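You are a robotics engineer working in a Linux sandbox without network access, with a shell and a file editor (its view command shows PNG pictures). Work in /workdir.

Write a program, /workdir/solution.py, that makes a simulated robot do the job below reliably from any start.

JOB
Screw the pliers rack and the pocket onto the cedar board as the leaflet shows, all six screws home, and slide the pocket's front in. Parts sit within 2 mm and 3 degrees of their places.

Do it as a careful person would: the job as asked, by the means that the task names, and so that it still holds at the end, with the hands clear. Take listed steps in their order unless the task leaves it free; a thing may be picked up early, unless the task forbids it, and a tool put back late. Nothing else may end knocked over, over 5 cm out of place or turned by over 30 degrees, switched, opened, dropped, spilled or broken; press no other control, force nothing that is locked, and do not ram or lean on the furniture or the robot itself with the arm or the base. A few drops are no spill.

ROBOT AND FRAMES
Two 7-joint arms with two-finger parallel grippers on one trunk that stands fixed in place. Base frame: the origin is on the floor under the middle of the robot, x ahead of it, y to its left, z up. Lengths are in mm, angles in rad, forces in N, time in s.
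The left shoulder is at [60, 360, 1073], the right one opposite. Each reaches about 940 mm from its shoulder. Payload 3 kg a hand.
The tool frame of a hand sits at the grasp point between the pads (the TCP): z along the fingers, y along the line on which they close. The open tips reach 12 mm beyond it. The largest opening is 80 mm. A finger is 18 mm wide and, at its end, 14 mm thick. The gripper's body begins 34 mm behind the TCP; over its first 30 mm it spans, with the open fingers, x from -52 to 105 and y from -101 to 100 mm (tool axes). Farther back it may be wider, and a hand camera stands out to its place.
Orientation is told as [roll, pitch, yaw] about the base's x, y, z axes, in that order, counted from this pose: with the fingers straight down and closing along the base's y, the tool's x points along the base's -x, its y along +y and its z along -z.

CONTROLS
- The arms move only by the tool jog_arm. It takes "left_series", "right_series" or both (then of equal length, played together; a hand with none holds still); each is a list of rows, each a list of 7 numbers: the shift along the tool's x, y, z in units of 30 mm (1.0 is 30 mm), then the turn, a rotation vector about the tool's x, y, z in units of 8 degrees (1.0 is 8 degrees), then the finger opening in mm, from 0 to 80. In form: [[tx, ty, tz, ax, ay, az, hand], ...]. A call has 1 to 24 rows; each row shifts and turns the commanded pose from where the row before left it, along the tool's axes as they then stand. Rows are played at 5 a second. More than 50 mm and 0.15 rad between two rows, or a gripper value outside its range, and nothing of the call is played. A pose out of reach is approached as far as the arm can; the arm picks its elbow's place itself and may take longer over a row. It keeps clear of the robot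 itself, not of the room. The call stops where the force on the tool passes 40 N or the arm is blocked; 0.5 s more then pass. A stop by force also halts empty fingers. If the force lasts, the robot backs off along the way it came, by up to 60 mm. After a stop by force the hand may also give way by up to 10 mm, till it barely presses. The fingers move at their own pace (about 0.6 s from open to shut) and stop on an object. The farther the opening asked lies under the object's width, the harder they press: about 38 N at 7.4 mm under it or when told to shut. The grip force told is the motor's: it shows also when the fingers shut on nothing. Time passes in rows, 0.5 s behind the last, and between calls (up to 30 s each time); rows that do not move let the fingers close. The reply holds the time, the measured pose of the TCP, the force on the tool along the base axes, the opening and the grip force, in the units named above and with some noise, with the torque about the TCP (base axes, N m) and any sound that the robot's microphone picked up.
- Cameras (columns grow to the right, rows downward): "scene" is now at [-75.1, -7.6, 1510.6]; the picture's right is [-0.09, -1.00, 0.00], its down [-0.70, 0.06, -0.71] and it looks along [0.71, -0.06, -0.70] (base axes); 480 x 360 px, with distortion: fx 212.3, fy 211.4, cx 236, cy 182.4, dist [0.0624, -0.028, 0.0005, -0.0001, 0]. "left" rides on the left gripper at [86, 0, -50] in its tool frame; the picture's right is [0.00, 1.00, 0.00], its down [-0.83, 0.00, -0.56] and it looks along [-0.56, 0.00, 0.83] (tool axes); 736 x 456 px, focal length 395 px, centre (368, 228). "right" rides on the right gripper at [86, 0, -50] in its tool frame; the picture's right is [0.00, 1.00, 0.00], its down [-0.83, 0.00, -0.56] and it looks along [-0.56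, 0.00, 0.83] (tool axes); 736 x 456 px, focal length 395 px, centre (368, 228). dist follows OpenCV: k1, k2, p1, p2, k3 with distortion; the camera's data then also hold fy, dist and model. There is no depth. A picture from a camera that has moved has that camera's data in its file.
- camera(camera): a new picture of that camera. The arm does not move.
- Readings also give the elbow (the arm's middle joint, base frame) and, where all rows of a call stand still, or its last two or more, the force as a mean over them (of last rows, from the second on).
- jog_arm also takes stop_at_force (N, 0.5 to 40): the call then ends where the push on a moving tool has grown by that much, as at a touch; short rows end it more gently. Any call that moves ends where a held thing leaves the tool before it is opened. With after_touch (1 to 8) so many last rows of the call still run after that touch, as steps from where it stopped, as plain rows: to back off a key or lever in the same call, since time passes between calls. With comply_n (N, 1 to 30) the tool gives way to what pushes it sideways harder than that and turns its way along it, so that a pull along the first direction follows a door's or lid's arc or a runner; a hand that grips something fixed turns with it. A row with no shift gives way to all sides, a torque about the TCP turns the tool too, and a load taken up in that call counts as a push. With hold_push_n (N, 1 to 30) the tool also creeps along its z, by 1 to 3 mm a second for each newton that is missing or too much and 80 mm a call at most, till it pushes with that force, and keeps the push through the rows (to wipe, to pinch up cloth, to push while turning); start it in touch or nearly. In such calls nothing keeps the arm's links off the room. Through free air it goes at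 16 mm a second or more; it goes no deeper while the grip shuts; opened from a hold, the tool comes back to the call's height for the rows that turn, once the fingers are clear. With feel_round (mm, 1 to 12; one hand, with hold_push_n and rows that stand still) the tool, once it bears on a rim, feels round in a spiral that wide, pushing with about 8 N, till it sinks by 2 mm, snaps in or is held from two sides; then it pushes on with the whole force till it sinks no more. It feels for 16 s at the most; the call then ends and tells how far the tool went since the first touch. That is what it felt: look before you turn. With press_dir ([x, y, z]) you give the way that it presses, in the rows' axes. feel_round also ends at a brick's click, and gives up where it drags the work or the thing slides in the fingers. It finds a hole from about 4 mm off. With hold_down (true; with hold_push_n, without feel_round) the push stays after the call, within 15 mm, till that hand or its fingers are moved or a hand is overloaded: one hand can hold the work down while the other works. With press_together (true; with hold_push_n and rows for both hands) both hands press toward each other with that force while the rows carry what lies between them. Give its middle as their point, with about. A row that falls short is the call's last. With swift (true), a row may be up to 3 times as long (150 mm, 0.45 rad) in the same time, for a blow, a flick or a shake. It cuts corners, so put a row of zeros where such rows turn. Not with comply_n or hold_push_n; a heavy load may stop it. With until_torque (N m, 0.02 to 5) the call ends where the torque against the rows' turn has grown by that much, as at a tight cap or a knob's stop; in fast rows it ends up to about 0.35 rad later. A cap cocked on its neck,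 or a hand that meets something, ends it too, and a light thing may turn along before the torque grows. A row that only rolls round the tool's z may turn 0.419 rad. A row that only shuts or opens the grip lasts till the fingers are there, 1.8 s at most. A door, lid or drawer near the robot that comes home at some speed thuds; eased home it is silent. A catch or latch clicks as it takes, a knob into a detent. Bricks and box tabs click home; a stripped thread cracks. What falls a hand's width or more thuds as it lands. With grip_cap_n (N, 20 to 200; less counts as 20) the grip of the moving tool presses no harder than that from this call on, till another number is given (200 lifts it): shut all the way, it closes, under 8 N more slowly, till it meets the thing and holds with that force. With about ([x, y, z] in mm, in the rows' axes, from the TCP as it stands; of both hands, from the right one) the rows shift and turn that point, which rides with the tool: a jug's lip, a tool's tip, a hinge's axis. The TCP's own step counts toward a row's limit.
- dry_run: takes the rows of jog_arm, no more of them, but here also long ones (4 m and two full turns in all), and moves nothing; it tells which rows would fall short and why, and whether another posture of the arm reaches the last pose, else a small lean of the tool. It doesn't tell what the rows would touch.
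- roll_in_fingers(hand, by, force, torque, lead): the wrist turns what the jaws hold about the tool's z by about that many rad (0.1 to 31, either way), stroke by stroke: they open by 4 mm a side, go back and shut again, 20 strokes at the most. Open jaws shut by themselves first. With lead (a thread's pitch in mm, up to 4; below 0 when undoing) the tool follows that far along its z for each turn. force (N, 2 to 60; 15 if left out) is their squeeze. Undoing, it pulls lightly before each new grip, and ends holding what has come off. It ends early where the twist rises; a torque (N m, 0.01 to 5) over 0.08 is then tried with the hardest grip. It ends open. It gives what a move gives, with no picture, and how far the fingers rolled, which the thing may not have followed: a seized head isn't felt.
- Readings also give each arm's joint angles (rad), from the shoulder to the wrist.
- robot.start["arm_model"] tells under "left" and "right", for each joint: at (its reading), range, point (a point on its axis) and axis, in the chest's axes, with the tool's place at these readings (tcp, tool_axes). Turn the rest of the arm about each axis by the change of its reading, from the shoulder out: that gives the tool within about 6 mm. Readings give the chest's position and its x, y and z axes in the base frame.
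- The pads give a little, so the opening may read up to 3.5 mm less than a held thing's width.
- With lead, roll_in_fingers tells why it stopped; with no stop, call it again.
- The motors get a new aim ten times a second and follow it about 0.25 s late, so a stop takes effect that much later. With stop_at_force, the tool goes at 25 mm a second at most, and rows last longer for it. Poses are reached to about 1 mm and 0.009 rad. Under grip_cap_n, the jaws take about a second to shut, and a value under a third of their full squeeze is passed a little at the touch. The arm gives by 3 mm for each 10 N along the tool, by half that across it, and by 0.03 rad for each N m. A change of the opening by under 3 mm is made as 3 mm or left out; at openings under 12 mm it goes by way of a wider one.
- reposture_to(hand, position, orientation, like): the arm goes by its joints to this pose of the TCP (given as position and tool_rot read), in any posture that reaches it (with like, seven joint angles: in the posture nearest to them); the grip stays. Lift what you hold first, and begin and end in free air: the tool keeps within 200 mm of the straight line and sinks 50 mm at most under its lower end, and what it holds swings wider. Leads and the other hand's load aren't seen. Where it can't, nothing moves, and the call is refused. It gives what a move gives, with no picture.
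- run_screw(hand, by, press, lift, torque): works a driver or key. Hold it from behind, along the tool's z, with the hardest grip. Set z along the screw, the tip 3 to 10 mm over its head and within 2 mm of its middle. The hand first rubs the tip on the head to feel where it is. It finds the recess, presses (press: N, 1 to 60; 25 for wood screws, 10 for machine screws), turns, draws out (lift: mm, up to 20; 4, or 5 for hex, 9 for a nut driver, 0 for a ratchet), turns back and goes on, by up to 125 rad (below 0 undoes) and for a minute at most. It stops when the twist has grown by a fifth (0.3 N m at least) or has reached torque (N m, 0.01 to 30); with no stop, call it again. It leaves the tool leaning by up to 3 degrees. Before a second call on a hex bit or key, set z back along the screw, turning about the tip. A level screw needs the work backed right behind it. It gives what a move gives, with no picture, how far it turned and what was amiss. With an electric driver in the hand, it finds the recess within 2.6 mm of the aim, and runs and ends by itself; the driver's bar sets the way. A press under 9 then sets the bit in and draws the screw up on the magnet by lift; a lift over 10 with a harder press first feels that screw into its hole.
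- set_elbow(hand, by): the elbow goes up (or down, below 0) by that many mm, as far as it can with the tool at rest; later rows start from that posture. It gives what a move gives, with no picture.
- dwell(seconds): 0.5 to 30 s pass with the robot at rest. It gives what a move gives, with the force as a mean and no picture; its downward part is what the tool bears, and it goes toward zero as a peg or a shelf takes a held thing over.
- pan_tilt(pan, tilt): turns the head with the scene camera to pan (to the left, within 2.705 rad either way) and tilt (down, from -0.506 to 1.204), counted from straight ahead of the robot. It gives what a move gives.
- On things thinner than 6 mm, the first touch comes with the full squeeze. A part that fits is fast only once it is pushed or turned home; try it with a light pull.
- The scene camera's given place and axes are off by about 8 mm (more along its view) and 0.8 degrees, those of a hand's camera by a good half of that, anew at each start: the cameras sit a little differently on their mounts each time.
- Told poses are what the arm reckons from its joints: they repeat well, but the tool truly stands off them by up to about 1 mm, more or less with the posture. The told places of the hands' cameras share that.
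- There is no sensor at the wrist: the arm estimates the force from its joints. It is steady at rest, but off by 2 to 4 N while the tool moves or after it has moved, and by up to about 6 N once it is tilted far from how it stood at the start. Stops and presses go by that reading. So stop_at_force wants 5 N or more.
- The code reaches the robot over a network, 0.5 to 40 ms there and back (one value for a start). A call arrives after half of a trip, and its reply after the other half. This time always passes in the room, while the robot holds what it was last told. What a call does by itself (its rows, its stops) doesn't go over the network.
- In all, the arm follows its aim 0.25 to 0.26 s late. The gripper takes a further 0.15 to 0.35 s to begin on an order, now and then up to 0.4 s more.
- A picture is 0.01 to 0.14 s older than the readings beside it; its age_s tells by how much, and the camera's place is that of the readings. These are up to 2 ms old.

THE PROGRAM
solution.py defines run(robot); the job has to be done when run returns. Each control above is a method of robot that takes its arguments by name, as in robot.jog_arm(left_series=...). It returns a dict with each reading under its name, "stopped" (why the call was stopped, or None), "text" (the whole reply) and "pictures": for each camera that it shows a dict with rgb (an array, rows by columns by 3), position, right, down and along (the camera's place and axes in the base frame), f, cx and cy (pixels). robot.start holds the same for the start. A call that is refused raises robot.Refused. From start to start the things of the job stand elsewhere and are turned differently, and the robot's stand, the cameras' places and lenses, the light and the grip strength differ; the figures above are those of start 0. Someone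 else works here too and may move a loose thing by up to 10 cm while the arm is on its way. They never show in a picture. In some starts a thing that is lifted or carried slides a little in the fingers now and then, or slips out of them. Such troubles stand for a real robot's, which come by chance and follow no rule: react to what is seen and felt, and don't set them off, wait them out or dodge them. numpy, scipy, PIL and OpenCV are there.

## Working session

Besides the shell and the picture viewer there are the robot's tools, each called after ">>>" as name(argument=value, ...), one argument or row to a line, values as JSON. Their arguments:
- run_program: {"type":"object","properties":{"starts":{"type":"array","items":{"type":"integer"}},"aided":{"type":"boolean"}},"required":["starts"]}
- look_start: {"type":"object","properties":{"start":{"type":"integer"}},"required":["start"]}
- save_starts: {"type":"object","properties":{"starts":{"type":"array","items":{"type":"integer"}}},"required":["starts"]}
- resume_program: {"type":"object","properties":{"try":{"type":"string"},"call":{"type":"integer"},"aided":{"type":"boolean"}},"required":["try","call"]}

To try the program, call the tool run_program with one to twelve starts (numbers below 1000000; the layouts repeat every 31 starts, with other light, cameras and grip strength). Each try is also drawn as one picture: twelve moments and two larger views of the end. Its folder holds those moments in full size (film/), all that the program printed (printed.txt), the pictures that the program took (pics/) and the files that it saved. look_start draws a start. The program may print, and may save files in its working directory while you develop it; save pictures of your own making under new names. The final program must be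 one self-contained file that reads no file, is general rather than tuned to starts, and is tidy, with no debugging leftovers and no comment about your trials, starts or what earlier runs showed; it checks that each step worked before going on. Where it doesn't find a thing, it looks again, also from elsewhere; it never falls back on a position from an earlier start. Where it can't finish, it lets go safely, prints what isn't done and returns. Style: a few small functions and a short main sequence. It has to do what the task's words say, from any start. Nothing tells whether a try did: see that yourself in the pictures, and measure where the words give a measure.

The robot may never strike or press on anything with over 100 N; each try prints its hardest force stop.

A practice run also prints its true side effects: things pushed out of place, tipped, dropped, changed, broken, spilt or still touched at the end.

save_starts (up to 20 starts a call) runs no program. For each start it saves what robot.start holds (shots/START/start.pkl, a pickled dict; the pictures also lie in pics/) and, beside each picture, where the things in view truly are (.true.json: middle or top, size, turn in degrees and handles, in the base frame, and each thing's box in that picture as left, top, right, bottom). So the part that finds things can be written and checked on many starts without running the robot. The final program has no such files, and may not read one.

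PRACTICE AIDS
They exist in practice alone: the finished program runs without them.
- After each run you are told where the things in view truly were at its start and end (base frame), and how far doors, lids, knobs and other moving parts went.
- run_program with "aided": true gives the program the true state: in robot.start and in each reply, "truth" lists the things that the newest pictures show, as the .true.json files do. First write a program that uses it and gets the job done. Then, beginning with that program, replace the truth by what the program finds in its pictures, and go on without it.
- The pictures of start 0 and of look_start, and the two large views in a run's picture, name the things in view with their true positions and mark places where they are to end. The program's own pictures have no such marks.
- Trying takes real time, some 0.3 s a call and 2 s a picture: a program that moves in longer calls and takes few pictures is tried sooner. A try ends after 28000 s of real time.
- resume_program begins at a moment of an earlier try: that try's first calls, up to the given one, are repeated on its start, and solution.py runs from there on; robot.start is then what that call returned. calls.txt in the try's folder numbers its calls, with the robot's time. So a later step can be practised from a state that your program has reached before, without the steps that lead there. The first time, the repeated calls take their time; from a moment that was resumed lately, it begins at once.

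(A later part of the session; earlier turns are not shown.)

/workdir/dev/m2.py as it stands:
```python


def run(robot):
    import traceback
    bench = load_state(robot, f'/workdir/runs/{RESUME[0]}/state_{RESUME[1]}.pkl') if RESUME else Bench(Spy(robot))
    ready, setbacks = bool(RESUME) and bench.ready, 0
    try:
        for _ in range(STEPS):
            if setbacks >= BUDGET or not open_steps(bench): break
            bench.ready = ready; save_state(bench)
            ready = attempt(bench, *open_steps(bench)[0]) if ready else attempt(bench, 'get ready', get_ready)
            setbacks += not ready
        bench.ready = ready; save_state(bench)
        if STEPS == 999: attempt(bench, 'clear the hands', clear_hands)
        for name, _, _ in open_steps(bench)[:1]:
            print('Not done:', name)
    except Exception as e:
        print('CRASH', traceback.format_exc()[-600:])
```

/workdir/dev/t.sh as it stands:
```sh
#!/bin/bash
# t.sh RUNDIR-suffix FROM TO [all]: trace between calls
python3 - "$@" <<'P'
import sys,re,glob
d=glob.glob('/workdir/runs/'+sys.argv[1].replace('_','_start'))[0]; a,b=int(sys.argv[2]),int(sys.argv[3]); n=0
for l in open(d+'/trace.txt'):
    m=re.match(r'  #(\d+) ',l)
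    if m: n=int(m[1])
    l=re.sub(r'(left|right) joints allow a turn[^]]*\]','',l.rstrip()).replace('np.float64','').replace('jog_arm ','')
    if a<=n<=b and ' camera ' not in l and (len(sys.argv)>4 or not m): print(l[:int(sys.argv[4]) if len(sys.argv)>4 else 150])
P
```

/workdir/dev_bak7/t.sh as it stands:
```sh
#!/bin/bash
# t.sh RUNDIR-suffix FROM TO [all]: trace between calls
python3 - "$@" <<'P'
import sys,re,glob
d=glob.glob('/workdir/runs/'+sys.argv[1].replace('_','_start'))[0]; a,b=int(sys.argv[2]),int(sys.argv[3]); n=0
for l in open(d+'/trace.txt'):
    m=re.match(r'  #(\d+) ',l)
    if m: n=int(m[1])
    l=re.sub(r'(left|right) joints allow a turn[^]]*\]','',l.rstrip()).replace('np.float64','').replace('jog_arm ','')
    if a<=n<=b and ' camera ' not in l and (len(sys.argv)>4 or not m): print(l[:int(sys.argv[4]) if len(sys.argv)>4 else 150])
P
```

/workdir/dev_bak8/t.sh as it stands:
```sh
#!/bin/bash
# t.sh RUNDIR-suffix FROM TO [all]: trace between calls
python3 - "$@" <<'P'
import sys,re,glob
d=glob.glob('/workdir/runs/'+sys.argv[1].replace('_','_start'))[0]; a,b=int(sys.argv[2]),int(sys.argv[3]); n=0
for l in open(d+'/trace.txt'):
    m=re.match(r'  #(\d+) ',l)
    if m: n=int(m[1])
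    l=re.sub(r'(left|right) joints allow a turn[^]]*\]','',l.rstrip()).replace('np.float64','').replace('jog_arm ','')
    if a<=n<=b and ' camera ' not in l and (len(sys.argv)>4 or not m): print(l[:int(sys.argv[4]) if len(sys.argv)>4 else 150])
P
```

```bash
cd /workdir; python3 dev/sum.py 050_161 050_184 | cut -c1-260; dev/t.sh 050_161 196 218 300 | grep -v settle | cut -c1-300 | head -50
```

```text
##### 050_start161
0 get ready: park park park park !!the held thing left the tool.
89 get ready:
107 place left spacer: M[0.91 0.79 0.89] M[0.67 0.67 0.92]
148 screw left spacer: tilt0.30 P[1.8 0.3 2.9] <rests 0.2,0.5>18.3 6.7 <15 -0.4,-0.4>4.5 1.8 <19 -0.6,-0.3>-0.7 <29 -0.4,-0.3>-2.8 -2.8 =[0.17]
185 place right spacer: !!the held thing left the tool.
186 get ready: !!the driver has been dropped.
190 get ready: !!the driver has been dropped.
194 get ready: !!the driver has been dropped.
198 get ready: !!the driver has been dropped.
202 get ready: !!the driver has been dropped.
205 get ready: !!the driver has been dropped.
208 get ready: !!the driver has been dropped.
211 get ready: !!the driver has been dropped.
214 clear hands: !!place the right spacer
##### 050_start184
0 get ready: park park park park
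103 place left spacer: M[0.59 0.41 0.97]
125 screw left spacer: tilt0.60 P[2.7 -1.6 0.9] C[1.2 -0. 3.1] <rests 0.6,0.6>18. 6.4 <15 -0.9,-0.2>4.6 2.2 <19 -1.,0.>-0.4 <29 -0.9,-0.5>-2.9 -2.9 =[0.13]
165 place right spacer: M[0.9 0.33 0.93] M[0.6 0.32 0.94]
195 screw right spacer: P[0.1 0.3 2.9] <rests -0.4,-0.7>18.4 6.8 <15 -0.4,0.1>4. <19 -1.,0.>0.9 <29 -1.1,-0.1>-3.1 -3.2 =[-0.24] !!it found no way there; nothing moved.
222 get ready:
228 place bar: !!it found no way there; nothing moved.
229 get ready:
235 place bar: !!it found no way there; nothing moved.
236 get ready:
242 place bar: !!it found no way there; nothing moved.
243 get ready:
249 place bar: M[0.85 0.83 0.98]
273 start bar: P[2.1 0.6 2.9] <rests -1.7,-0.3>17.9 12.3 <15 -0.6,-0.4>10.4 8.1
296 screw bar: P[2.4 0.1 2.7] <rests -1.1,0.1>18.2 12.6 <15 -1.4,-0.7>10.4 8.3 <19 -0.9,-1.>5.2 3. 1.3 0. <29 -1.,-1.1>-2.8 -2.8 =[0.2]
325 screw bar: <rests 0.2,0.4>17.8 9.6 <15 -0.9,-0.2>7. <19 -0.6,-0.1>4.9 2.8 1.5 0.4 <29 -0.6,-0.4>-2.6 -2.9 -3. =[-0.11]
346 place left block: M[0.68 0.51 0.89]
379 screw left block: P[1.9 -0.2 3.] <rests -1.2,-1.2>18.4 6.4 <15 -0.8,-0.9>4.5 2.1 <19 -0.7,-1.2>-0.4 <29 -0.6,-0.8>-3. -3. =[-0.11]
406 place right block: M[0.88 0.62 0.92]
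429 screw right block: P[1.5 0.3 3.] <rests -1.3,-0.8>18. 7.1 <15 -1.1,0.2>4.1 <19 -1.,0.1>0.2 <29 -1.1,-0.1>-3. -3. =[-0.14]
455 put driver back:
466 fetch front: M[0.21 1.04 0.98]
484 set front into grooves: A[56.2,3.3,-0.4] A[45.7,0.4,-0.6] A[41.4,0.8,-0.4]
511 push front home: A[31.3,-0.0,-0.8] A[15.9,-0.5,0.4] A[0.9,0.6,-0.3] A[0.9,-0.2,-0.2] !!front in [0.4, 1.6, -2.1, 0.99, 1.47, 0.47] 0.8888888888888888
524 clear hands:
  #196 {'left': 5} t=315.1 | [560.3, 449.7, 1230.0] [0.002, 0.002, 0.002] F[-0.5, -1.5, 0.2] T[0.18, 0.08, -0.08] o71.3 g0.1 J[-0.0, -0.2, -0.1, 1.8, -0.0, 1.5, -0.2] 
  #197 {'right': 3} t=316.6 | [599.9, -297.9, 1167.8] [0.0, -0.093, 0.235] F[0.8, -0.3, 0.6] T[0.05, 0.25, -0.09] o30.0 g0.0 J[0.1, -0.1, 0.0, 2.0, 0.0, 1.2, -0.1] 
  #198 {'right': 5} t=318.1 | [600.3, -297.8, 1217.5] [0.0, -0.093, 0.235] F[-0.6, -0.6, -0.2] T[0.21, -0.07, -0.01] o30.0 g0.0 J[0.1, -0.1, 0.0, 1.9, 0.0, 1.3, -0.1] 
PRINT Trying to get ready: the driver has been dropped.
STATE 198
=== STEP get ready
  #199 {'left': 3} t=319.6 | [560.3, 449.8, 1230.1] [0.004, 0.002, 0.002] F[-0.6, -1.4, 0.0] T[0.16, 0.08, -0.08] o79.9 g0.0 J[-0.0, -0.2, -0.1, 1.8, -0.0, 1.5, -0.2] 
  #200 {'left': 5} t=321.1 | [560.8, 450.0, 1280.1] [0.002, 0.002, 0.002] F[-1.4, -1.9, 0.2] T[0.14, -0.1, 0.12] o79.9 g0.1 J[-0.0, -0.1, -0.1, 1.7, -0.0, 1.6, -0.2] 
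  #201 {'right': 3} t=322.6 | [600.4, -297.8, 1217.4] [0.0, -0.093, 0.235] F[-1.0, -0.5, -0.5] T[0.22, -0.11, -0.01] o39.9 g0.1 J[0.1, -0.1, 0.0, 1.9, 0.0, 1.3, -0.1] 
  #202 {'right': 5} t=324.1 | [600.1, -297.5, 1267.5] [0.0, -0.093, 0.235] F[0.3, -1.4, -0.6] T[0.13, 0.03, 0.03] o39.9 g0.0 J[0.1, -0.1, 0.0, 1.7, 0.0, 1.4, -0.1] 
PRINT Trying to get ready: the driver has been dropped.
STATE 202
=== STEP get ready
  #203 {'left': 5} t=325.7 | [560.7, 449.1, 1330.1] [0.002, 0.002, 0.002] F[-1.4, -2.1, -0.3] T[0.21, 0.04, 0.01] o79.9 g0.0 J[-0.0, -0.1, -0.1, 1.5, -0.0, 1.7, -0.2] 
  #204 {'right': 3} t=327.4 | [600.0, -297.5, 1267.6] [0.0, -0.093, 0.235] F[0.4, -1.5, -0.6] T[0.15, 0.03, 0.03] o50.2 g0.1 J[0.1, -0.1, 0.0, 1.7, 0.0, 1.4, -0.1] 
  #205 {'right': 5} t=328.9 | [600.7, -297.6, 1317.1] [0.0, -0.093, 0.235] F[0.9, -0.7, -0.1] T[0.24, 0.16, -0.04] o50.2 g0.0 J[0.1, -0.1, 0.0, 1.5, 0.0, 1.6, -0.1] 
PRINT Trying to get ready: the driver has been dropped.
STATE 205
=== STEP get ready
  #206 {'left': 5} t=330.4 | [560.6, 449.5, 1380.1] [0.004, 0.002, 0.002] F[-1.7, -1.8, -0.2] T[0.26, -0.03, -0.1] o79.9 g0.0 J[-0.0, -0.0, -0.1, 1.3, -0.0, 1.9, -0.2] 
  #207 {'right': 3} t=331.9 | [600.7, -297.6, 1317.2] [0.0, -0.093, 0.235] F[1.0, -1.1, -0.2] T[0.28, 0.12, -0.04] o60.1 g0.1 J[0.1, -0.1, 0.0, 1.5, 0.0, 1.6, -0.1] 
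  #208 {'right': 5} t=333.4 | [600.4, -297.7, 1366.9] [0.0, -0.093, 0.235] F[-1.2, -3.2, -0.3] T[0.39, -0.01, -0.04] o60.1 g0.1 J[0.1, 0.0, 0.0, 1.3, 0.0, 1.7, -0.1] 
PRINT Trying to get ready: the driver has been dropped.
STATE 208
=== STEP get ready
  #209 {'left': 5} t=334.9 | [561.1, 449.1, 1429.5] [0.004, 0.002, 0.002] F[-2.2, -0.7, -0.6] T[0.06, -0.07, -0.06] o79.9 g0.0 J[-0.1, 0.2, -0.1, 0.9, 0.0, 2.1, -0.2] 
  #210 {'right': 3} t=336.2 | [600.5, -297.7, 1366.9] [0.0, -0.093, 0.235] F[-1.9, -1.5, 0.3] T[0.15, -0.12, -0.03] o70.0 g0.1 J[0.1, 0.0, 0.0, 1.3, 0.0, 1.7, -0.1] 
  #211 {'right': 5} t=337.7 | [600.9, -298.5, 1416.8] [0.0, -0.093, 0.235] F[-0.1, 1.6, -1.7] T[-0.13, 0.04, -0.07] o70.0 g0.1 J[0.1, 0.1, 0.0, 1.0, 0.0, 1.9, -0.1] 
PRINT Trying to get ready: the driver has been dropped.
STATE 211
=== STEP get ready
  #212 {'left': 5} t=338.6 | [560.4, 449.2, 1449.7] [0.004, 0.0, 0.003] F[-1.7, -1.5, -0.5] T[0.22, 0.03, 0.05] o79.9 g0.0 J[-0.1, 0.4, -0.2, 0.5, 0.1, 2.3, -0.2] left hand out of reach, approached as far as the arm can: row 2 (row 2: the arm is stretched; short by 6.0 mm and 0.0 rad) 
  #213 {'right': 3} t=340.1 | [600.7, -298.5, 1416.9] [0.0, -0.094, 0.236] F[-0.6, 1.3, -0.5] T[-0.04, 0.09, 0.05] o79.9 g0.0 J[0.1, 0.1, 0.0, 1.0, 0.0, 1.9, -0.1] 
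  #214 {'right': 5} t=341.2 | [600.8, -297.7, 1446.2] [0.0, -0.096, 0.236] F[-0.3, -0.5, 0.9] T[0.21, 0.02, -0.12] o79.9 g0.1 J[0.1, 0.4, 0.0, 0.5, -0.0, 2.2, -0.1] right hand out of reach, approached as far as the arm can: row 3 (row 3: the arm is stretched; short by 8.0 mm and 0.0 rad) 
PRINT Trying to get ready: the driver has been dropped.
STATE 214
=== STEP clear the hands
  #215 {'left': 5} t=341.9 | [560.2, 449.0, 1450.4] [0.003, -0.002, 0.002] F[-1.1, -0.2, 0.3] T[0.11, 0.0, -0.14] o79.9 g0.0 J[-0.1, 0.4, -0.1, 0.4, 0.1, 2.3, -0.2] left hand out of reach, approached as far as the arm can: row 1 (row 1: the arm is stretched; short by 12.0 mm and 0.0 rad) 
  #216 {'right': 5} t=342.6 | [600.2, -298.0, 1446.6] [0.0, -0.094, 0.236] F[1.2, -0.5, -0.2] T[0.14, 0.2, -0.07] o79.9 g0.1 J[0.1, 0.4, 0.0, 0.5, -0.0, 2.2, -0.1] right hand out of reach, approached as far as the arm can: row 1 (row 1: the arm is stretched; short by 12.0 mm and 0.0 rad) 
  #217 {'right': 16} t=346.5 | [559.7, -450.2, 1079.2] [0.004, -0.002, -0.001] F[-0.2, -1.5, 0.5] T[0.11, -0.05, 0.04] o79.9 g0.1 J[-0.1, -0.1, -0.1, 2.2, -0.0, 1.1, -0.2] 
  #218 {'left': 13} t=350.0 | [558.5, 450.1, 1079.4] [0.002, 0.002, 0.002] F[-0.8, 0.0, -1.0] T[0.07, 0.02, 0.05] o79.9 g0.1 J[-0.1, -0.1, -0.1, 2.2, -0.0, 1.1, -0.2] 
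PRINT Not done: place the right spacer
```

View /workdir/runs/050_start161/film.png

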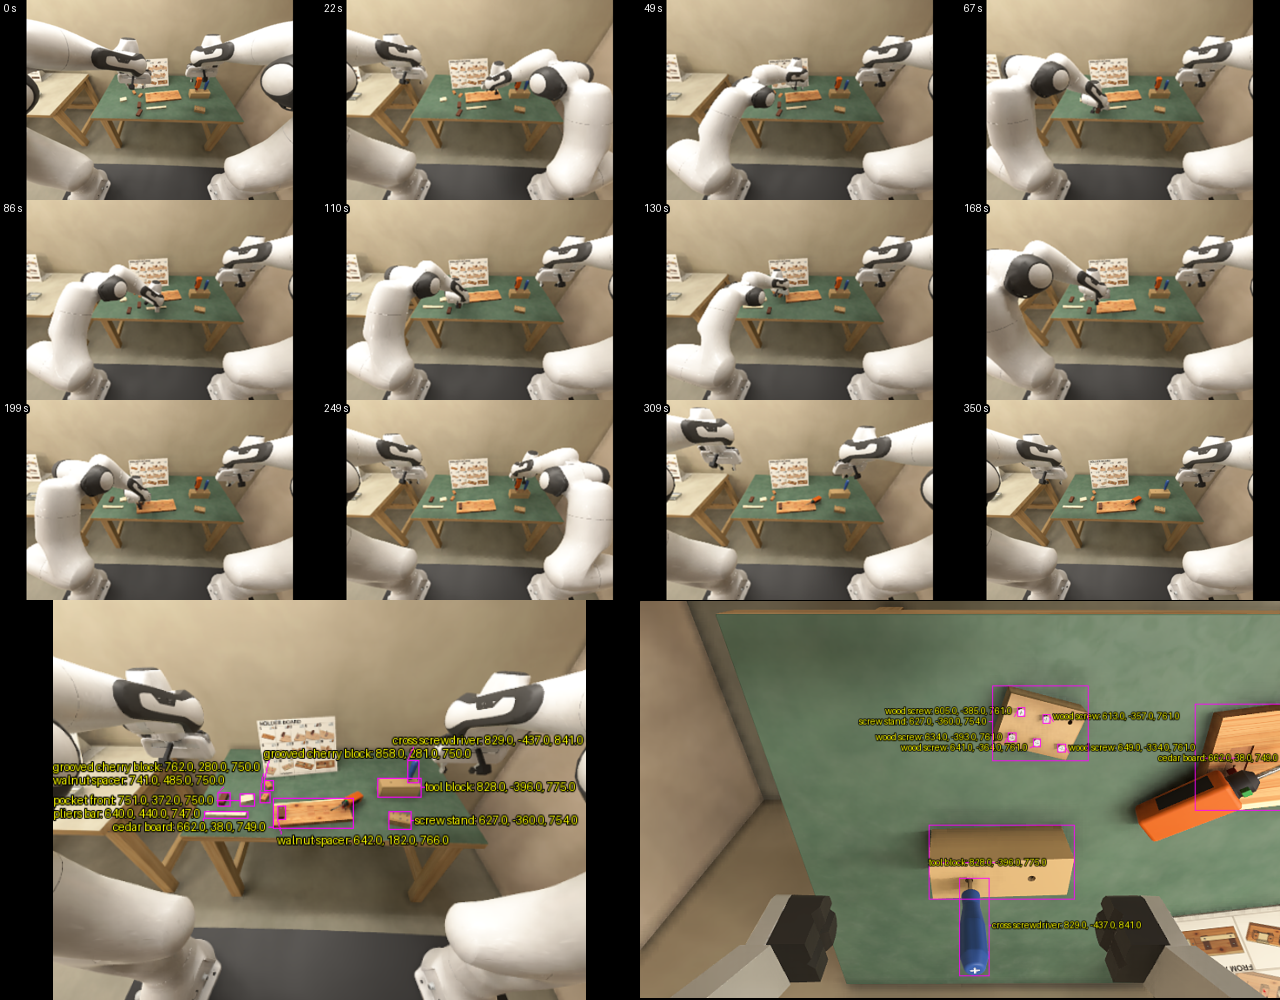

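```bash
cd /workdir; ls; wc -l dev/p*.py dev/m2.py dev/dbg.py; cat dev/build.sh dev/go.sh; cat dev/p2.py
```

```text
__pycache__
dev
dev_bak1
dev_bak2
dev_bak3
dev_bak4
dev_bak5
dev_bak6
dev_bak7
dev_bak8
pics
runs
shots
solution.py
start0
survey.py
  485 dev/p1.py
  269 dev/p1_old.py
  134 dev/p2.py
  184 dev/p3.py
  353 dev/p4.py
  425 dev/p5.py
   15 dev/picks.py
   24 dev/picks2.py
    9 dev/pp.py
   18 dev/m2.py
   55 dev/dbg.py
 1971 total
#!/bin/bash
# build.sh MAIN : development build with logging
cd /workdir; cat dev/p1.py dev/p2.py dev/p3.py dev/p4.py dev/p5.py dev/dbg.py $1 > solution.py 2>/dev/null; python3 -m py_compile solution.py
#!/bin/bash
# go.sh BUDGET [RUN(025_0) CALL [STEPS]]
cd /workdir; dev/build.sh dev/m2.py
if [ -n "$2" ]; then R=$(basename runs/${2/_/_start}); echo "RESUME=('$R',$3)" >> solution.py; ls runs/$R/state_$3.pkl; else echo "RESUME=None" >> solution.py; fi
echo "BUDGET=$1; STEPS=${4:-999}" >> solution.py
python3 -m pyflakes solution.py 2>/dev/null


# ---------------------------------------------------------------- arms

class Arm:
    """An arm with its gripper and hand camera."""

    def __init__(self, robot, side):
        self.robot, self.side, self.sign = robot, side, 1 if side == 'left' else -1
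        self.shoulder = np.array([60.0, 360.0 * self.sign, 1073.0])
        self.rest = hand_at((560, 450 * self.sign, 1080))
        self.grip, self.mount, self.calibrated = 80.0, nominal_mount(), False
        self.note(robot.start)
        self.easy_joints = list(self.joints)
        self.table_colour = table_colour(robot.start['pictures'][side])

    def note(self, reply):
        roll, pitch, yaw = reply[f'{self.side}_tool_rot']
        self.pose = frame(*reply[f'{self.side}_position'], yaw, pitch, roll) @ DOWN
        self.opening, self.squeeze, self.joints = (reply[f'{self.side}_{key}'] for key in ('opening', 'finger_force', 'joint angles'))
        return reply

    @property
    def height(self):
        return self.pose[2, 3]

    def holds(self, thing):
        return self.squeeze > 10 and abs(self.opening - thing.width + 0.5) < 3.5

    def bearing(self, point):
        return np.arctan2(*(point[:2] - self.shoulder[:2])[::-1])

    def twist(self, pose):
        """The hand's yaw against the arm's direction, as the wrist has to wind it."""
        middle = -0.79 * self.sign
        return middle + wrap(yaw_of(pose) - self.bearing(pose[:3, 3]) - middle)

    def slack(self, pose):
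        """How far (mm) the pose lies within the arm's reach."""
        wrist = apply(pose, [0, 0, -207]) - self.shoulder
        wound = abs(self.twist(pose) + 0.79 * self.sign)
        return min(715 - np.hypot(norm(wrist[:2]) - 88, wrist[2]), 200 * (2.7 - wound))

    def way(self, start, goal, count):
        """Poses from start to goal, the wrist turning the way round that it can."""
        ends = [[*pose[:3, 3], self.twist(pose) + self.bearing(pose[:3, 3]),
                 *Rotation.from_matrix((pose @ DOWN)[:3, :3]).as_euler('xyz')[1::-1]] for pose in (start, goal)]
        return [frame(*numbers) @ DOWN for numbers in np.linspace(*ends, count + 1)[1:]]

    def steps(self, start, goal, pace):
        angle = sum(apart(a, b)[1] for a, b in itertools.pairwise([start, *self.way(start, goal, 4)]))
        return 1 + int(max(apart(start, goal)[0] / pace, angle / min(0.13, pace / 100)))

    def rows(self, poses):
        changes = [inv(a) @ b for a, b in itertools.pairwise([self.pose, *poses])]
        return [[*(change[:3, 3] / 30).tolist(), *(Rotation.from_matrix(change[:3, :3]).as_rotvec(True) / 8).tolist(),
                 float(self.grip)] for change in changes]

    def jog(self, rows, **options):
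        """Plays rows; gives why they were stopped, if they were."""
        for first in range(0, len(rows), 24):
            reply = self.note(self.robot.jog_arm(**{f'{self.side}_series': rows[first:first + 24]}, **options))
            if reply['stopped']:
                return reply['stopped']
        return None

    def probe(self, *goals, pace=40.0, **options):
        """Goes through these poses, pace mm a row, and comes to rest; gives why it was stopped, if it was."""
        poses = [self.pose]
        for goal in goals:
            poses += self.way(poses[-1], goal, self.steps(poses[-1], goal, pace))
        return self.jog(self.rows(poses[1:] + poses[-1:]), **options)

    def move(self, *goals, **options):
        stopped = self.probe(*goals, **options)
        require(not stopped, str(stopped).split(';')[0])

    def travel(self, goal, height, pace=40.0):
        """Goes to a pose at no less than that height on the way."""
        over = [raised(pose, max(0, height - pose[2, 3])) for pose in (self.pose, goal)]
        self.move(*over, goal, pace=pace)
        if apart(self.pose, goal)[0] > 3:
            self.move(goal)
        require(apart(self.pose, goal)[0] < 6, f'the {self.side} hand does not get to its place')

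    def settle(self, goal, points, within):
        """Comes to a pose until these points (tool frame) lie that near their places, seen from above."""
        aim = goal
        for _ in range(8):
            self.move(raised(aim, 4), aim, pace=12 if aim is goal else 4)
            misses = apply(goal, points) - apply(self.pose, points)
            log('   settle', misses.mean(0).round(2), np.ptp(misses[:, :2], axis=0).max().round(2))
            if norm(misses[:, :2], axis=1).max() < within:
                return
            askew = np.ptp(misses[:, :2], axis=0).max() > 1.5 * within
            aim = self.way(goal, self.pose, 3)[0] if askew else frame(*0.7 * misses.mean(0)) @ self.pose
            within += 0.03
        require(np.abs(misses).max() < 2.5, f'the {self.side} hand does not settle at its place')

    @property
    def wound_up(self):
        return abs(self.joints[0]) > 1.6 or abs(self.joints[2]) > 0.9

    def retire(self):
        """Takes the hand aside and, if the elbow has wandered, gives the arm an easy posture again."""
        if apart(self.pose, self.rest)[0] > 10:
            self.travel(self.rest, self.height if self.height > TABLE + 260 else TABLE + 130)
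        if self.wound_up:
            self.note(self.robot.reposture_to(hand=self.side, position=self.rest[:3, 3].tolist(),
                                              orientation=[0, 0, 0], like=self.easy_joints))

        self.grip = opening
        self.jog(self.rows([self.pose] * (3 + int(abs(opening - self.opening) / 25))))

    def press(self, force, rows=3, shift=(0, 0, 0), **options):
        """Pushes straight down with that force, the hand shifting that much at the start."""
        poses = [frame(*np.multiply(shift, min(1, row / 2))) @ self.pose for row in range(1, rows + 1)]
        return self.jog(self.rows(poses), hold_push_n=force, press_dir=(-self.pose[2, :3]).tolist(), **options)

    def look(self, things):
        picture = self.robot.camera(camera=self.side)['pictures'][self.side]
        self.pose = self.pose.copy()
        self.pose[:3, :3] = told_turn(picture)
        return View(picture, self, things)

    def sight(self, target, distance, yaw, tilt=0.0):
        """A pose in reach from which the camera looks at target."""
        for more, lean in itertools.product((0, 50, 100, 200), np.arange(tilt, tilt + 0.5, 0.05)):
            pose = hand_at((0, 0, 0), yaw, lean)
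            pose[:3, 3] = target - apply(pose @ self.mount, [0, 0, distance + more])
            if self.slack(pose) > 8 and pose[2, 3] > TABLE + 75:
                return pose
        raise Setback(f'the {self.side} camera cannot be brought to look there')
```

```bash
cd /workdir; cat dev/p5.py; cat dev/m2.py dev/dbg.py
```

```text
# ---------------------------------------------------------------- the driver and the screws

SCREW, BIT_DEPTH, POINT = 32.0, 3.0, 2.7
GIVE = np.array([0.19, 0.0, 0.3])  # how the tip gives way under a push: mm per N, in the driver's frame
NUDGES = [np.array([radius * np.cos(2.4 * k), radius * np.sin(2.4 * k), 0])
          for k, radius in enumerate([0, 0, *np.linspace(1.0, 2.6, 12)])]


def with_tip(bench, point, yaw=None):
    """The right hand's pose that has the driver upright with its tip at that point."""
    arm = bench.right
    return frame(*point, arm.bearing(point) if yaw is None else yaw) @ inv(bench.held(arm).local)


def tip_height(bench):
    return bench.held(bench.right).pose[2, 3]


def carry_tip(bench, point, yaw=None):
    bench.right.travel(with_tip(bench, point, yaw), TIP_CARRY + DRIVER_GRIP)


def lift_tip(bench, height=TIP_CARRY):
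    arm, driver = bench.right, bench.held(bench.right)
    if driver.load:
        arm.move(driver.pose @ frame(*GIVE * driver.load) @ inv(driver.local), pace=3)
        driver.load = 0
    arm.move(raised(arm.pose, height - tip_height(bench)), pace=12)


def driver_seen(view, driver):
    """The pose that the view suggests for the held driver, which can slide and pivot between the pads."""
    pose = fit(view, driver, 4, ('y', 'roll'), start=driver.pose @ inv(driver.bias))[0]
    pose, match = fit(view, driver, 7, ('z', 'pitch'), ('y', 'z', 'pitch', 'roll'), pose)
    require(match > 0.6 and view.arm.holds(driver), 'the driver is not seen in the fingers')
    return pose


def check_driver(bench, view):
    driver = bench.held(bench.right)
    pose = driver_seen(view, driver) @ driver.bias
    log('driver', desc(inv(driver.pose) @ pose), 'tip in tool', (inv(view.tool) @ pose)[:3, 3].round(2).tolist())
    driver.put(pose, bench.right)


def look_past_driver(bench, target, side, height=TIP_CARRY):
    """A view that has target beside the held driver, to its right (side 1) or left (-1)."""
    arm = bench.use(bench.right)
    pose = with_tip(bench, (*target[:2], height))
    camera = pose @ arm.mount
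    ray = camera[:3, :3] @ (-0.42 * side, -0.33, 1)
    seen = camera[:3, 3] + ray * (target[2] - camera[2, 3]) / ray[2]
    arm.travel(frame(*(target - seen)) @ pose, TIP_CARRY + DRIVER_GRIP)
    view = arm.look(bench.things)
    check_driver(bench, view)
    return view


def aim_tip(bench, point, yaw=None):
    """Brings the tip to a point just over its work."""
    pose, tip = with_tip(bench, point, yaw), bench.held(bench.right).local[:3, 3]
    bench.right.travel(raised(pose, 6), TIP_CARRY + DRIVER_GRIP)
    bench.right.settle(pose, [tip], 0.4)


def driver_home(holder):
    """The driver's pose in the left hole of the tool block."""
    return holder.pose @ frame(yaw=0 if holder.pose[1, 0] < 0 else np.pi) @ frame(-42, 0, 6, QUARTER)


def porch(holder):
    """A point for the tip in front of the driver's hole, from where the way in is free."""
    return apply(driver_home(holder), (-120, 0, TIP_CARRY - TABLE - 6))


def take_driver(bench):
    arm, holder = bench.use(bench.right), bench.holder
    arm.grip = 80.0
    arm.travel(arm.sight(holder.middle + 35 * UP, 390, yaw_of(driver_home(holder))), TABLE + 280)
    view = arm.look(bench.things)
    expect(view, holder, 12)
    driver = Thing(DRIVER, driver_home(holder))
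    for tilt in np.arange(DRIVER_TILT, 0.66, 0.03):
        grip = hand_at((0, 0, DRIVER_GRIP), 0, tilt)
        if arm.slack(raised(driver.pose @ grip, 80)) > 2:
            break
    arm.travel(raised(driver.pose @ grip, 55), TABLE + 270)
    pose, match = fit(arm.look(bench.things), driver, 6, ('x', 'y'))
    log('driver in holder', tilt, desc(inv(driver.pose) @ pose), match)
    require(match > 0.5, 'the driver is not seen in the tool block')
    arm.settle(raised(pose @ grip, 8), [(0, 0, 0)], 0.6)
    arm.move(pose @ grip, pace=3)
    arm.set_grip(0)
    require(abs(arm.opening - 42) < 3, 'the fingers have not closed on the driver')
    view = arm.look(bench.things)
    driver.put(pose, arm)
    driver.width, driver.bias, driver.load = 42, np.eye(4), 0
    seen = driver_seen(view, driver)
    ray = apply(inv(seen), view.camera[:3, 3])
    driver.bias = frame(*ray * (pose - seen)[2, 3] / ray[2])
    log('bias', desc(driver.bias), desc(inv(pose) @ seen @ driver.bias))
    driver.put(seen @ driver.bias, arm)
    bench.things.append(driver)
    lift_tip(bench, TABLE + 84)
    arm.move(with_tip(bench, porch(holder), yaw_of(pose)))


def return_driver(bench):
    arm, holder, driver = bench.use(bench.right), bench.holder, bench.held(bench.right)
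    view = look_past_driver(bench, apply(driver_home(holder), (0, 0, 64)), 1, TIP_CARRY + 20)
    expect(view, holder, 8)
    home = driver_home(holder)
    carry_tip(bench, porch(holder), yaw_of(home))
    over = with_tip(bench, home[:3, 3] + 68 * UP, yaw_of(home))
    arm.move(raised(over, 10))
    arm.settle(over, [driver.local[:3, 3]], 0.4)
    arm.move(raised(over, -14), pace=2, stop_at_force=10)
    arm.move(raised(over, -65), pace=5, stop_at_force=15)
    arm.press(6)
    log('returned', tip_height(bench) - home[2, 3])
    require(tip_height(bench) < home[2, 3] + 5, 'the driver has not gone into its hole')
    arm.set_grip(80)
    bench.things.remove(driver)
    arm.move(raised(arm.pose, 60), pace=15)
    arm.travel(arm.rest, TABLE + 270)


def screw_heads(bench):
    """Looks at the stand; gives the heads of the screws in it, the nearest first."""
    view = look_past_driver(bench, bench.stand.middle, 1)
    expect(view, bench.stand, 10)
    places = [bench.stand.pose @ frame(x, y, 37) for x in (-30, 0, 30) for y in (-15, 15)]
    log('heads', [[round(float(view.likeness(grid(place, 2.4, 0.8), t).mean()), 2) for t in (STEEL, TAN)] for place in places])
    heads = [place[:3, 3] for place in places
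             if (view.likeness(grid(place, 2.4, 0.8), STEEL) - 0.3 * view.likeness(grid(place, 2.4, 0.8), TAN)).mean() > 0.1]
    return sorted(heads, key=lambda head: head[0] - head[1])


def set_bit(bench, head):
    """Presses the bit on a head till it turns and drops in, allowing for the arm's giving way forward."""
    arm, driver = bench.right, bench.held(bench.right)
    aim_tip(bench, head + 3 * UP)
    log('   aimed', np.round(apply(inv(driver.pose), head), 1))
    as_held, level = inv(driver.local), raised(driver.pose, head[2] - tip_height(bench))
    arm.move(level @ as_held, level @ frame(-2.3, 0, -4.5) @ as_held, pace=1.3)
    log('   pressed', np.round(apply(inv(driver.pose), head), 1))
    if tip_height(bench) > head[2] - 1.6:
        arm.move(*[driver.pose @ frame(1.5 * np.cos(a), 1.5 * np.sin(a), -0.1 * a) @ as_held for a in range(8)])
        log('   circled', np.round(apply(inv(driver.pose), head), 1))


def take_screw(bench):
    """Draws a screw from the stand on the magnetic bit, unless one is out already that has not yet bitten."""
    left = 6 - sum(len(part.started) for part in bench.things)
    for nudge in NUDGES:
        heads = screw_heads(bench)
        if len(heads) < left:
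            return
        set_bit(bench, heads[0] + 1.3 * nudge)
        lift_tip(bench)
    raise Setback('no screw comes with the bit')


def feel_down(bench, *points):
    """Takes the tip slowly through these points, without turning the driver, till it bears on something."""
    arm, tip = bench.right, bench.held(bench.right).pose[:3, 3]
    arm.probe(*[frame(*point - tip) @ arm.pose for point in points], pace=1.5, stop_at_force=7)
    log('   rests', np.round(bench.held(arm).pose[:3, 3] - bench.mouth, 1))
    return tip_height(bench)


def thread_screw(bench, mouth):
    """Lowers the screw on the bit into the part's hole, feeling for it."""
    for nudge in NUDGES[1:]:
        aim_tip(bench, mouth + nudge + (SCREW - BIT_DEPTH + 2) * UP)
        if any(feel_down(bench, mouth + nudge + 18 * UP) < mouth[2] + 22 for _ in range(2)):
            return
    raise Setback('the screw does not go into its hole')


def drive_to(bench, level, force):
    """Presses the driver, which makes it run, and keeps it upright till its tip is at that level or sinks no more."""
    arm, driver = bench.right, bench.held(bench.right)
    start = driver.pose
    for count in range(12):
        before, astray = tip_height(bench), apply(inv(start), driver.pose[:3, 3])
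        shift = start[:3, :2] @ (GIVE * (driver.load - force) - 0.6 * astray)[:2]
        driver.load = force
        require(not arm.press(force, 6, shift), 'the driver has been stopped')
        log('   driving', force, np.round(bench.held(bench.right).pose[:3, 3] - bench.mouth, 1), 0)
        require(before - tip_height(bench) < 2.5 + force / 4, 'the bit has slipped off the screw')
        if tip_height(bench) < level or count and before - tip_height(bench) < 0.25:
            break
    return tip_height(bench) < level


def start_screw(bench, rest):
    """Pecks with the screw till the tip rests as low as it does over the pilot hole, and the screw bites there.

    Gives where the tip has rested."""
    for count, nudge in enumerate(NUDGES):
        feel_down(bench, rest + nudge + 5 * UP, rest + nudge - 9 * UP)
        tip = bench.held(bench.right).pose[:3, 3]
        if tip[2] < rest[2] + 1.5 + 0.1 * count and drive_to(bench, rest[2] - 2.2, 15):
            return tip
        lift_tip(bench, rest[2] + 5)
    raise Setback('the screw has not found its pilot hole')


def hole_offset(bench, view, part, place, hole):
    """How far from its place the view shows the hole of a part that is not yet screwed tight."""
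    if part.screwed:
        return np.zeros(3)
    part.put(part.pose)
    expect(view, part, 5)
    offset = apply(part.pose, (hole, 0, 0)) - apply(bench.board.pose @ place, (hole, 0, 0))
    log('place', desc(inv(bench.board.pose @ place) @ part.pose))
    require(part.started or norm(offset) < 3, f'the {part.shape.name} has left its place')
    part.put(part.pose, bench.board)
    return offset


def look_at_board(bench, point):
    """Corrects the board's pose by a view past the held driver; gives the view and where it shows that point of the board."""
    view = look_past_driver(bench, apply(bench.board.pose, point), -1)
    expect(view, bench.board)
    return view, view.on_plane(view.project(apply(bench.board.pose, point)), TABLE + point[2])


def drive_screw(bench, place, hole, tight):
    """Screws the part at that place on the board through its hole at that x: home, or only till the screw has bitten."""
    part = bench.part_at(place)
    top, fresh = apply(place, (hole, 0, part.shape.size[2])), hole not in part.started
    if not bench.held(bench.use(bench.right)):
        take_driver(bench)
    if fresh:
        take_screw(bench)
    view, mouth = look_at_board(bench, top)
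    bench.mouth = mouth
    error, standing = np.median(bench.aim_errors, axis=0), SCREW - part.shape.size[2] - POINT
    home = mouth + error - BIT_DEPTH * UP
    thread_screw(bench, mouth + error + hole_offset(bench, view, part, place, hole))
    rested = start_screw(bench, home + standing * UP)
    if fresh:
        require(rested[2] > home[2] + standing - 3, 'there is no screw on the bit')
        bench.aim_errors.append(error + rested - home - standing * UP)
        part.started.append(hole)
        log('aim error', bench.aim_errors[-1].round(1))
    if tight:
        drive_to(bench, home[2] + 4, 19)
        drive_to(bench, home[2] - 5, 29)
        log('screwed', np.round([tip_height(bench) - home[2]], 2))
        require(-4.5 < tip_height(bench) - home[2] < 1.8, 'the screw is not home')
        part.screwed.append(hole)
    lift_tip(bench)
    confirm(look_at_board(bench, top)[0], part, 3 if tight else 10)
    log('moved', (apply(bench.board.pose, top) - mouth).round(1), 'local', desc(part.local))


# ---------------------------------------------------------------- the pocket's front

ON_BLOCKS, IN_GROOVES, HOME = frame(106, -10, 36, QUARTER), frame(106, 47, 26, QUARTER), frame(106, 5, 26, QUARTER)


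def in_grooves(bench, gap=0.0):
    """The front's pose in line with the grooves, as the blocks have come to stand, that far from home."""
    turn = np.mean([wrap(2 * yaw_of(block.local) - np.pi) / 2 for block in bench.all(BLOCK)])
    return bench.board.pose @ frame(106, 0, 26, QUARTER + turn) @ frame(5 + gap)


def gap_seen(bench, held_as):
    """How far the front is from home. The board slides easily, so this takes a new look at it."""
    arm, board = bench.right, bench.board
    front = Thing(FRONT, arm.pose @ held_as)
    view = arm.look([front if thing.shape is FRONT else thing for thing in bench.things])
    pose, match = fit(view, board, 12)
    require(match > 0.45, 'the board is not seen under the front')
    log('board', desc(inv(board.pose) @ pose), round(match, 2))
    board.put(pose)
    log('advance', desc(inv(in_grooves(bench)) @ front.pose))
    return (inv(in_grooves(bench)) @ front.pose)[0, 3]


def advance(bench, held_as, gap):
    """Moves the front on toward that gap; gives the gap reached."""
    bench.right.probe(in_grooves(bench, gap) @ inv(held_as), pace=3, stop_at_force=12)
    return gap_seen(bench, held_as)


def way_in(bench):
    """The front's poses on its way in: one corner first, then against that groove's wall for the other to follow."""
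    poses = []
    for step, gap in enumerate(np.linspace(62, 46, 22)):
        aside, yaw = np.interp(gap, [53.5, 55.5], [1.2, -2]), np.interp(gap, [46, 51], [0, 0.1])
        poses.append(in_grooves(bench, gap) @ frame(-33, aside, 0.8 * np.sin(step) * (gap > 49), yaw) @ frame(33))
    return poses


def enter_front(bench):
    """The right hand takes the front off the blocks, which tells it their height, and sets it into their grooves."""
    arm, front, (grip, width) = bench.use(bench.right), bench.part_at(ON_BLOCKS), grips(FRONT, 0)[0]
    arm.travel(raised(front.pose @ grip, 45), CARRY)
    expect(arm.look(bench.things), bench.board)
    pick(bench, arm, front, grip, width)
    arm.move(raised(in_grooves(bench, 66) @ inv(front.local), 25))
    for lift in (0, -0.8, 0.8, -1.5, 1.5):
        check_hold(bench, arm, arm.look(bench.things))
        hands = [raised(pose @ inv(front.local), lift) for pose in way_in(bench)]
        arm.settle(hands[0], apply(front.local, corners(FRONT.solids[0])[::2]), 0.6)
        try:
            arm.probe(*hands, stop_at_force=12)
            if gap_seen(bench, front.local) < 51 and advance(bench, front.local, 40) < 46:
                let_go(bench, arm)
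                return front.put(bench.board.pose @ IN_GROOVES, bench.board)
        finally:
            if bench.held(arm):
                arm.move(in_grooves(bench, 68) @ inv(front.local), pace=4)
    raise Setback('the front does not go into the grooves')


def push_front(bench):
    """Pushes the front home with one pad, which leaves it free to find its way in the grooves."""
    arm, front = bench.use(bench.right), bench.part_at(IN_GROOVES)
    pushed_as, gap, arm.grip = inv(frame(-35) @ grips(FRONT, 0)[0][0]), 46, 80.0
    arm.travel(raised(in_grooves(bench, 54) @ inv(pushed_as), 30), CARRY)
    arm.move(in_grooves(bench, 54) @ inv(pushed_as), pace=5, stop_at_force=10)
    for _ in range(7):
        goal = max(gap - 16, -2.5)
        gap = advance(bench, pushed_as, goal)
        if goal < -2 and gap < 1.5:
            break
    arm.move(in_grooves(bench, gap + 4) @ inv(pushed_as), pace=3)
    arm.move(raised(arm.pose, 50), pace=15)
    pose, match = fit(arm.look(bench.things), front, 4, fine=ANYHOW, start=in_grooves(bench))
    log('front in', desc(inv(in_grooves(bench)) @ pose), match)
    short, aside, above = np.abs((inv(in_grooves(bench)) @ pose)[:3, 3])
    require(match > 0.5 and short < 1.5 and max(aside, above) < 3.5, 'the front is not home')
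    front.put(bench.board.pose @ HOME, bench.board)


# ---------------------------------------------------------------- the job

LEAFLET = [('left spacer', SPACER, frame(-145, 0, 16, QUARTER), [20]),
           ('right spacer', SPACER, frame(-5, 0, 16, QUARTER), [20]),
           ('bar', BAR, frame(-75, -20, 36), [70, -70]),
           ('left block', BLOCK, frame(66, 0, 16, QUARTER), [0]),
           ('right block', BLOCK, frame(146, 0, 16, -QUARTER), [0])]


def open_steps(bench):
    """What is left of the leaflet, in its order: what is to be done, the function and its arguments."""
    steps = []
    for name, shape, place, holes in LEAFLET:
        part = bench.part_at(place)
        if not part:
            steps.append((f'place the {name}', mount, (shape, place)))
        steps += [(f'start a screw of the {name}', drive_screw, (place, hole, False))
                  for hole in holes[1:] if not (part and hole in part.started)]
        steps += [(f'drive a screw of the {name}', drive_screw, (place, hole, True))
                  for hole in holes if not (part and hole in part.screwed)]
    if bench.all(DRIVER):
        steps.append(('put the driver back', return_driver, ()))
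    for name, step, arguments, done_at in [('fetch the front', mount, (FRONT, ON_BLOCKS), (ON_BLOCKS, IN_GROOVES, HOME)),
                                           ('set the front into the grooves', enter_front, (), (IN_GROOVES, HOME)),
                                           ('push the front home', push_front, (), (HOME,))]:
        if not bench.part_at(*done_at):
            steps.append((name, step, arguments))
    return steps


def lift_hands(bench):
    """Brings both hands up off the work, and notes what has slipped out of them."""
    for arm in bench.arms:
        thing = bench.held(arm)
        if thing and not arm.holds(thing):
            thing.lose()
            thing = None
        if thing is None and arm.grip < 80:
            arm.set_grip(min(80.0, arm.opening + 10))
        if thing and thing.shape is DRIVER:
            lift_tip(bench)
        else:
            arm.probe(raised(arm.pose, max(0 if thing else 50, TABLE + 130 - arm.height)), pace=15)
            require(thing is None or arm.holds(thing), 'a part has slipped out of the fingers')


def get_ready(bench):
    """Takes stock of the table, lays down any held part and brings the board within reach."""
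    lift_hands(bench)
    require(not any(thing.kind is DRIVER for thing in bench.lost()), 'the driver has been dropped')
    require(not any(thing.started for thing in bench.lost()), 'a part has turned away on its screw')
    survey(bench)
    if not bench.left.calibrated:
        calibrate(bench, bench.right)
        calibrate(bench, bench.left)
        survey(bench)
    for arm in bench.arms[::-1]:
        if bench.held(arm) and bench.held(arm).shape is not DRIVER:
            put_down(bench, arm)
    if board_slack(bench, bench.board.pose) < (0 if bench.part_at(LEAFLET[0][2]) else 10):
        if bench.all(DRIVER):
            return_driver(bench)
        bring_board(bench)


def clear_hands(bench):
    """Lets go of what is still held, and takes both hands away."""
    lift_hands(bench)
    for arm in bench.arms:
        if bench.held(arm):
            return_driver(bench) if bench.held(arm).shape is DRIVER else put_down(bench, arm)
    for arm in bench.arms:
        bench.use(arm)


def attempt(bench, name, step, arguments=()):
    log('=== STEP', name)
    try:
        step(bench, *arguments)
    except (Setback, bench.robot.Refused) as setback:
        print(f'Trying to {name}: {setback}.')
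        return False
    return True


def run(robot):
    import traceback
    bench = load_state(robot, f'/workdir/runs/{RESUME[0]}/state_{RESUME[1]}.pkl') if RESUME else Bench(Spy(robot))
    ready, setbacks = bool(RESUME) and bench.ready, 0
    try:
        for _ in range(STEPS):
            if setbacks >= BUDGET or not open_steps(bench): break
            bench.ready = ready; save_state(bench)
            ready = attempt(bench, *open_steps(bench)[0]) if ready else attempt(bench, 'get ready', get_ready)
            setbacks += not ready
        bench.ready = ready; save_state(bench)
        if STEPS == 999: attempt(bench, 'clear the hands', clear_hands)
        for name, _, _ in open_steps(bench)[:1]:
            print('Not done:', name)
    except Exception as e:
        print('CRASH', traceback.format_exc()[-600:])


import pickle as _pickle, time as _time, builtins as _bi
def log(*a):
    with open('trace.txt', 'a') as f: _bi.print(*a, file=f)
def print(*a):
    log('PRINT', *a); _bi.print(*a, flush=True)
def desc(T):
    return np.round(T[:3,3],1).tolist()+np.degrees(Rotation.from_matrix(T[:3,:3]).as_euler('xyz'))[::-1].round(2).tolist()
def robot_keys(r): return [k for k in r if k.startswith(('left_','right_','chest','head','time'))]
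class Spy:
    def __init__(s, robot, n=0):
        s._r, s.n, s.start, s.Refused = robot, n, robot.start, robot.Refused
    def __getattr__(s, name):
        f = getattr(s._r, name)
        def g(**kw):
            r = f(**kw); s.n += 1
            sides = [k[:-7] for k in kw if k.endswith('_series')] or [kw[k] for k in ('hand',) if k in kw]
            o = {k: (len(v) if k.endswith('_series') else np.round(v,2).tolist() if isinstance(v,list) else v) for k, v in kw.items()}
            line = f'  #{s.n} {name} {o} t={r.get("time")}'
            for d in sides:
                line += f' | {r[d+"_position"]} {r[d+"_tool_rot"]} F{r[d+"_wrist_force"]} T{r[d+"_torque"]} o{r[d+"_opening"]} g{r[d+"_finger_force"]} J{np.round(r[d+"_joint angles"],1).tolist()}'
            extra = [l for l in r['text'].split('\n') if l.split(':')[0] not in robot_keys(r) and name != 'camera']
            log(line.replace('_series',''), *extra)
            return r
        return g
def save_state(bench):
    robot = bench.robot; n = robot.n
    def th(t): return (t.shape.name, None if t.local is NOWHERE else t.local, None if t.carrier is None else (t.carrier.side if isinstance(t.carrier, Arm) else bench.things.index(t.carrier)), {k:v for k,v in vars(t).items() if k not in ('shape','kind','local','carrier')}|{'sideways':t.shape is not t.kind})
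    _pickle.dump(dict(n=n, things=[th(t) for t in bench.things], table=vars(bench.table), arms=[{k: v for k, v in vars(a).items() if k != 'robot'} for a in bench.arms],
        extra={k:v for k,v in vars(bench).items() if k not in ('robot','things','table','arms','left','right','board','holder','stand','outlooks')}), open(f'state_{n}.pkl', 'wb'))
    log(f'STATE {n}')
def load_state(robot, path):
    d = _pickle.load(open(path, 'rb')); bench = Bench.__new__(Bench)
    bench.robot = Spy(robot, d['n']) if robot else None; bench.arms = []
    for a in d['arms']:
        arm = Arm.__new__(Arm); arm.squeeze=35; arm.joints=arm.easy_joints=[0,-0.1,0,2.2,0,1,0]; vars(arm).update(a); arm.robot = bench.robot; bench.arms.append(arm)
        if robot and arm.side+'_position' in robot.start: arm.note(robot.start)
    bench.left, bench.right = bench.arms; bench.outlooks = itertools.cycle(OUTLOOKS)
    bench.table = Table(); vars(bench.table).update(d['table']); bench.aim_errors=globals().get('TIPERR',[]); vars(bench).update(d['extra']); bench.aim_errors=bench.aim_errors or [np.zeros(3)]
    shapes = {s.name: s for s in globals().values() if isinstance(s, Shape)}
    bench.things = [Thing(shapes[n], NOWHERE if l is None else l) for n, l, c, e in d['things']]
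    bench.board, bench.holder, bench.stand = bench.things[:3]
    for t, (n, l, c, e) in zip(bench.things, d['things']):
        t.carrier = None if c is None else getattr(bench, c) if isinstance(c, str) else bench.things[c]; vars(t).update(e); t.screwed=t.screwed or []; t.load=getattr(t,'load',0); t.shape=SIDEWAYS[t.kind] if e.get('sideways') else t.kind
    return bench
def _tints(self, points):
    logs = np.log((self.sample(self.project(points)) + 6) / self.arm.table_colour)
    return np.dstack([-np.diff(logs), logs[..., 0]])
View.tints = _tints

def told_tool(picture):
    camera = frame(*picture['position'])
    camera[:3, :3] = Rotation.from_matrix(np.column_stack([picture[k] for k in ('right', 'down', 'along')])).as_matrix()
    return camera @ inv(nominal_mount())
```

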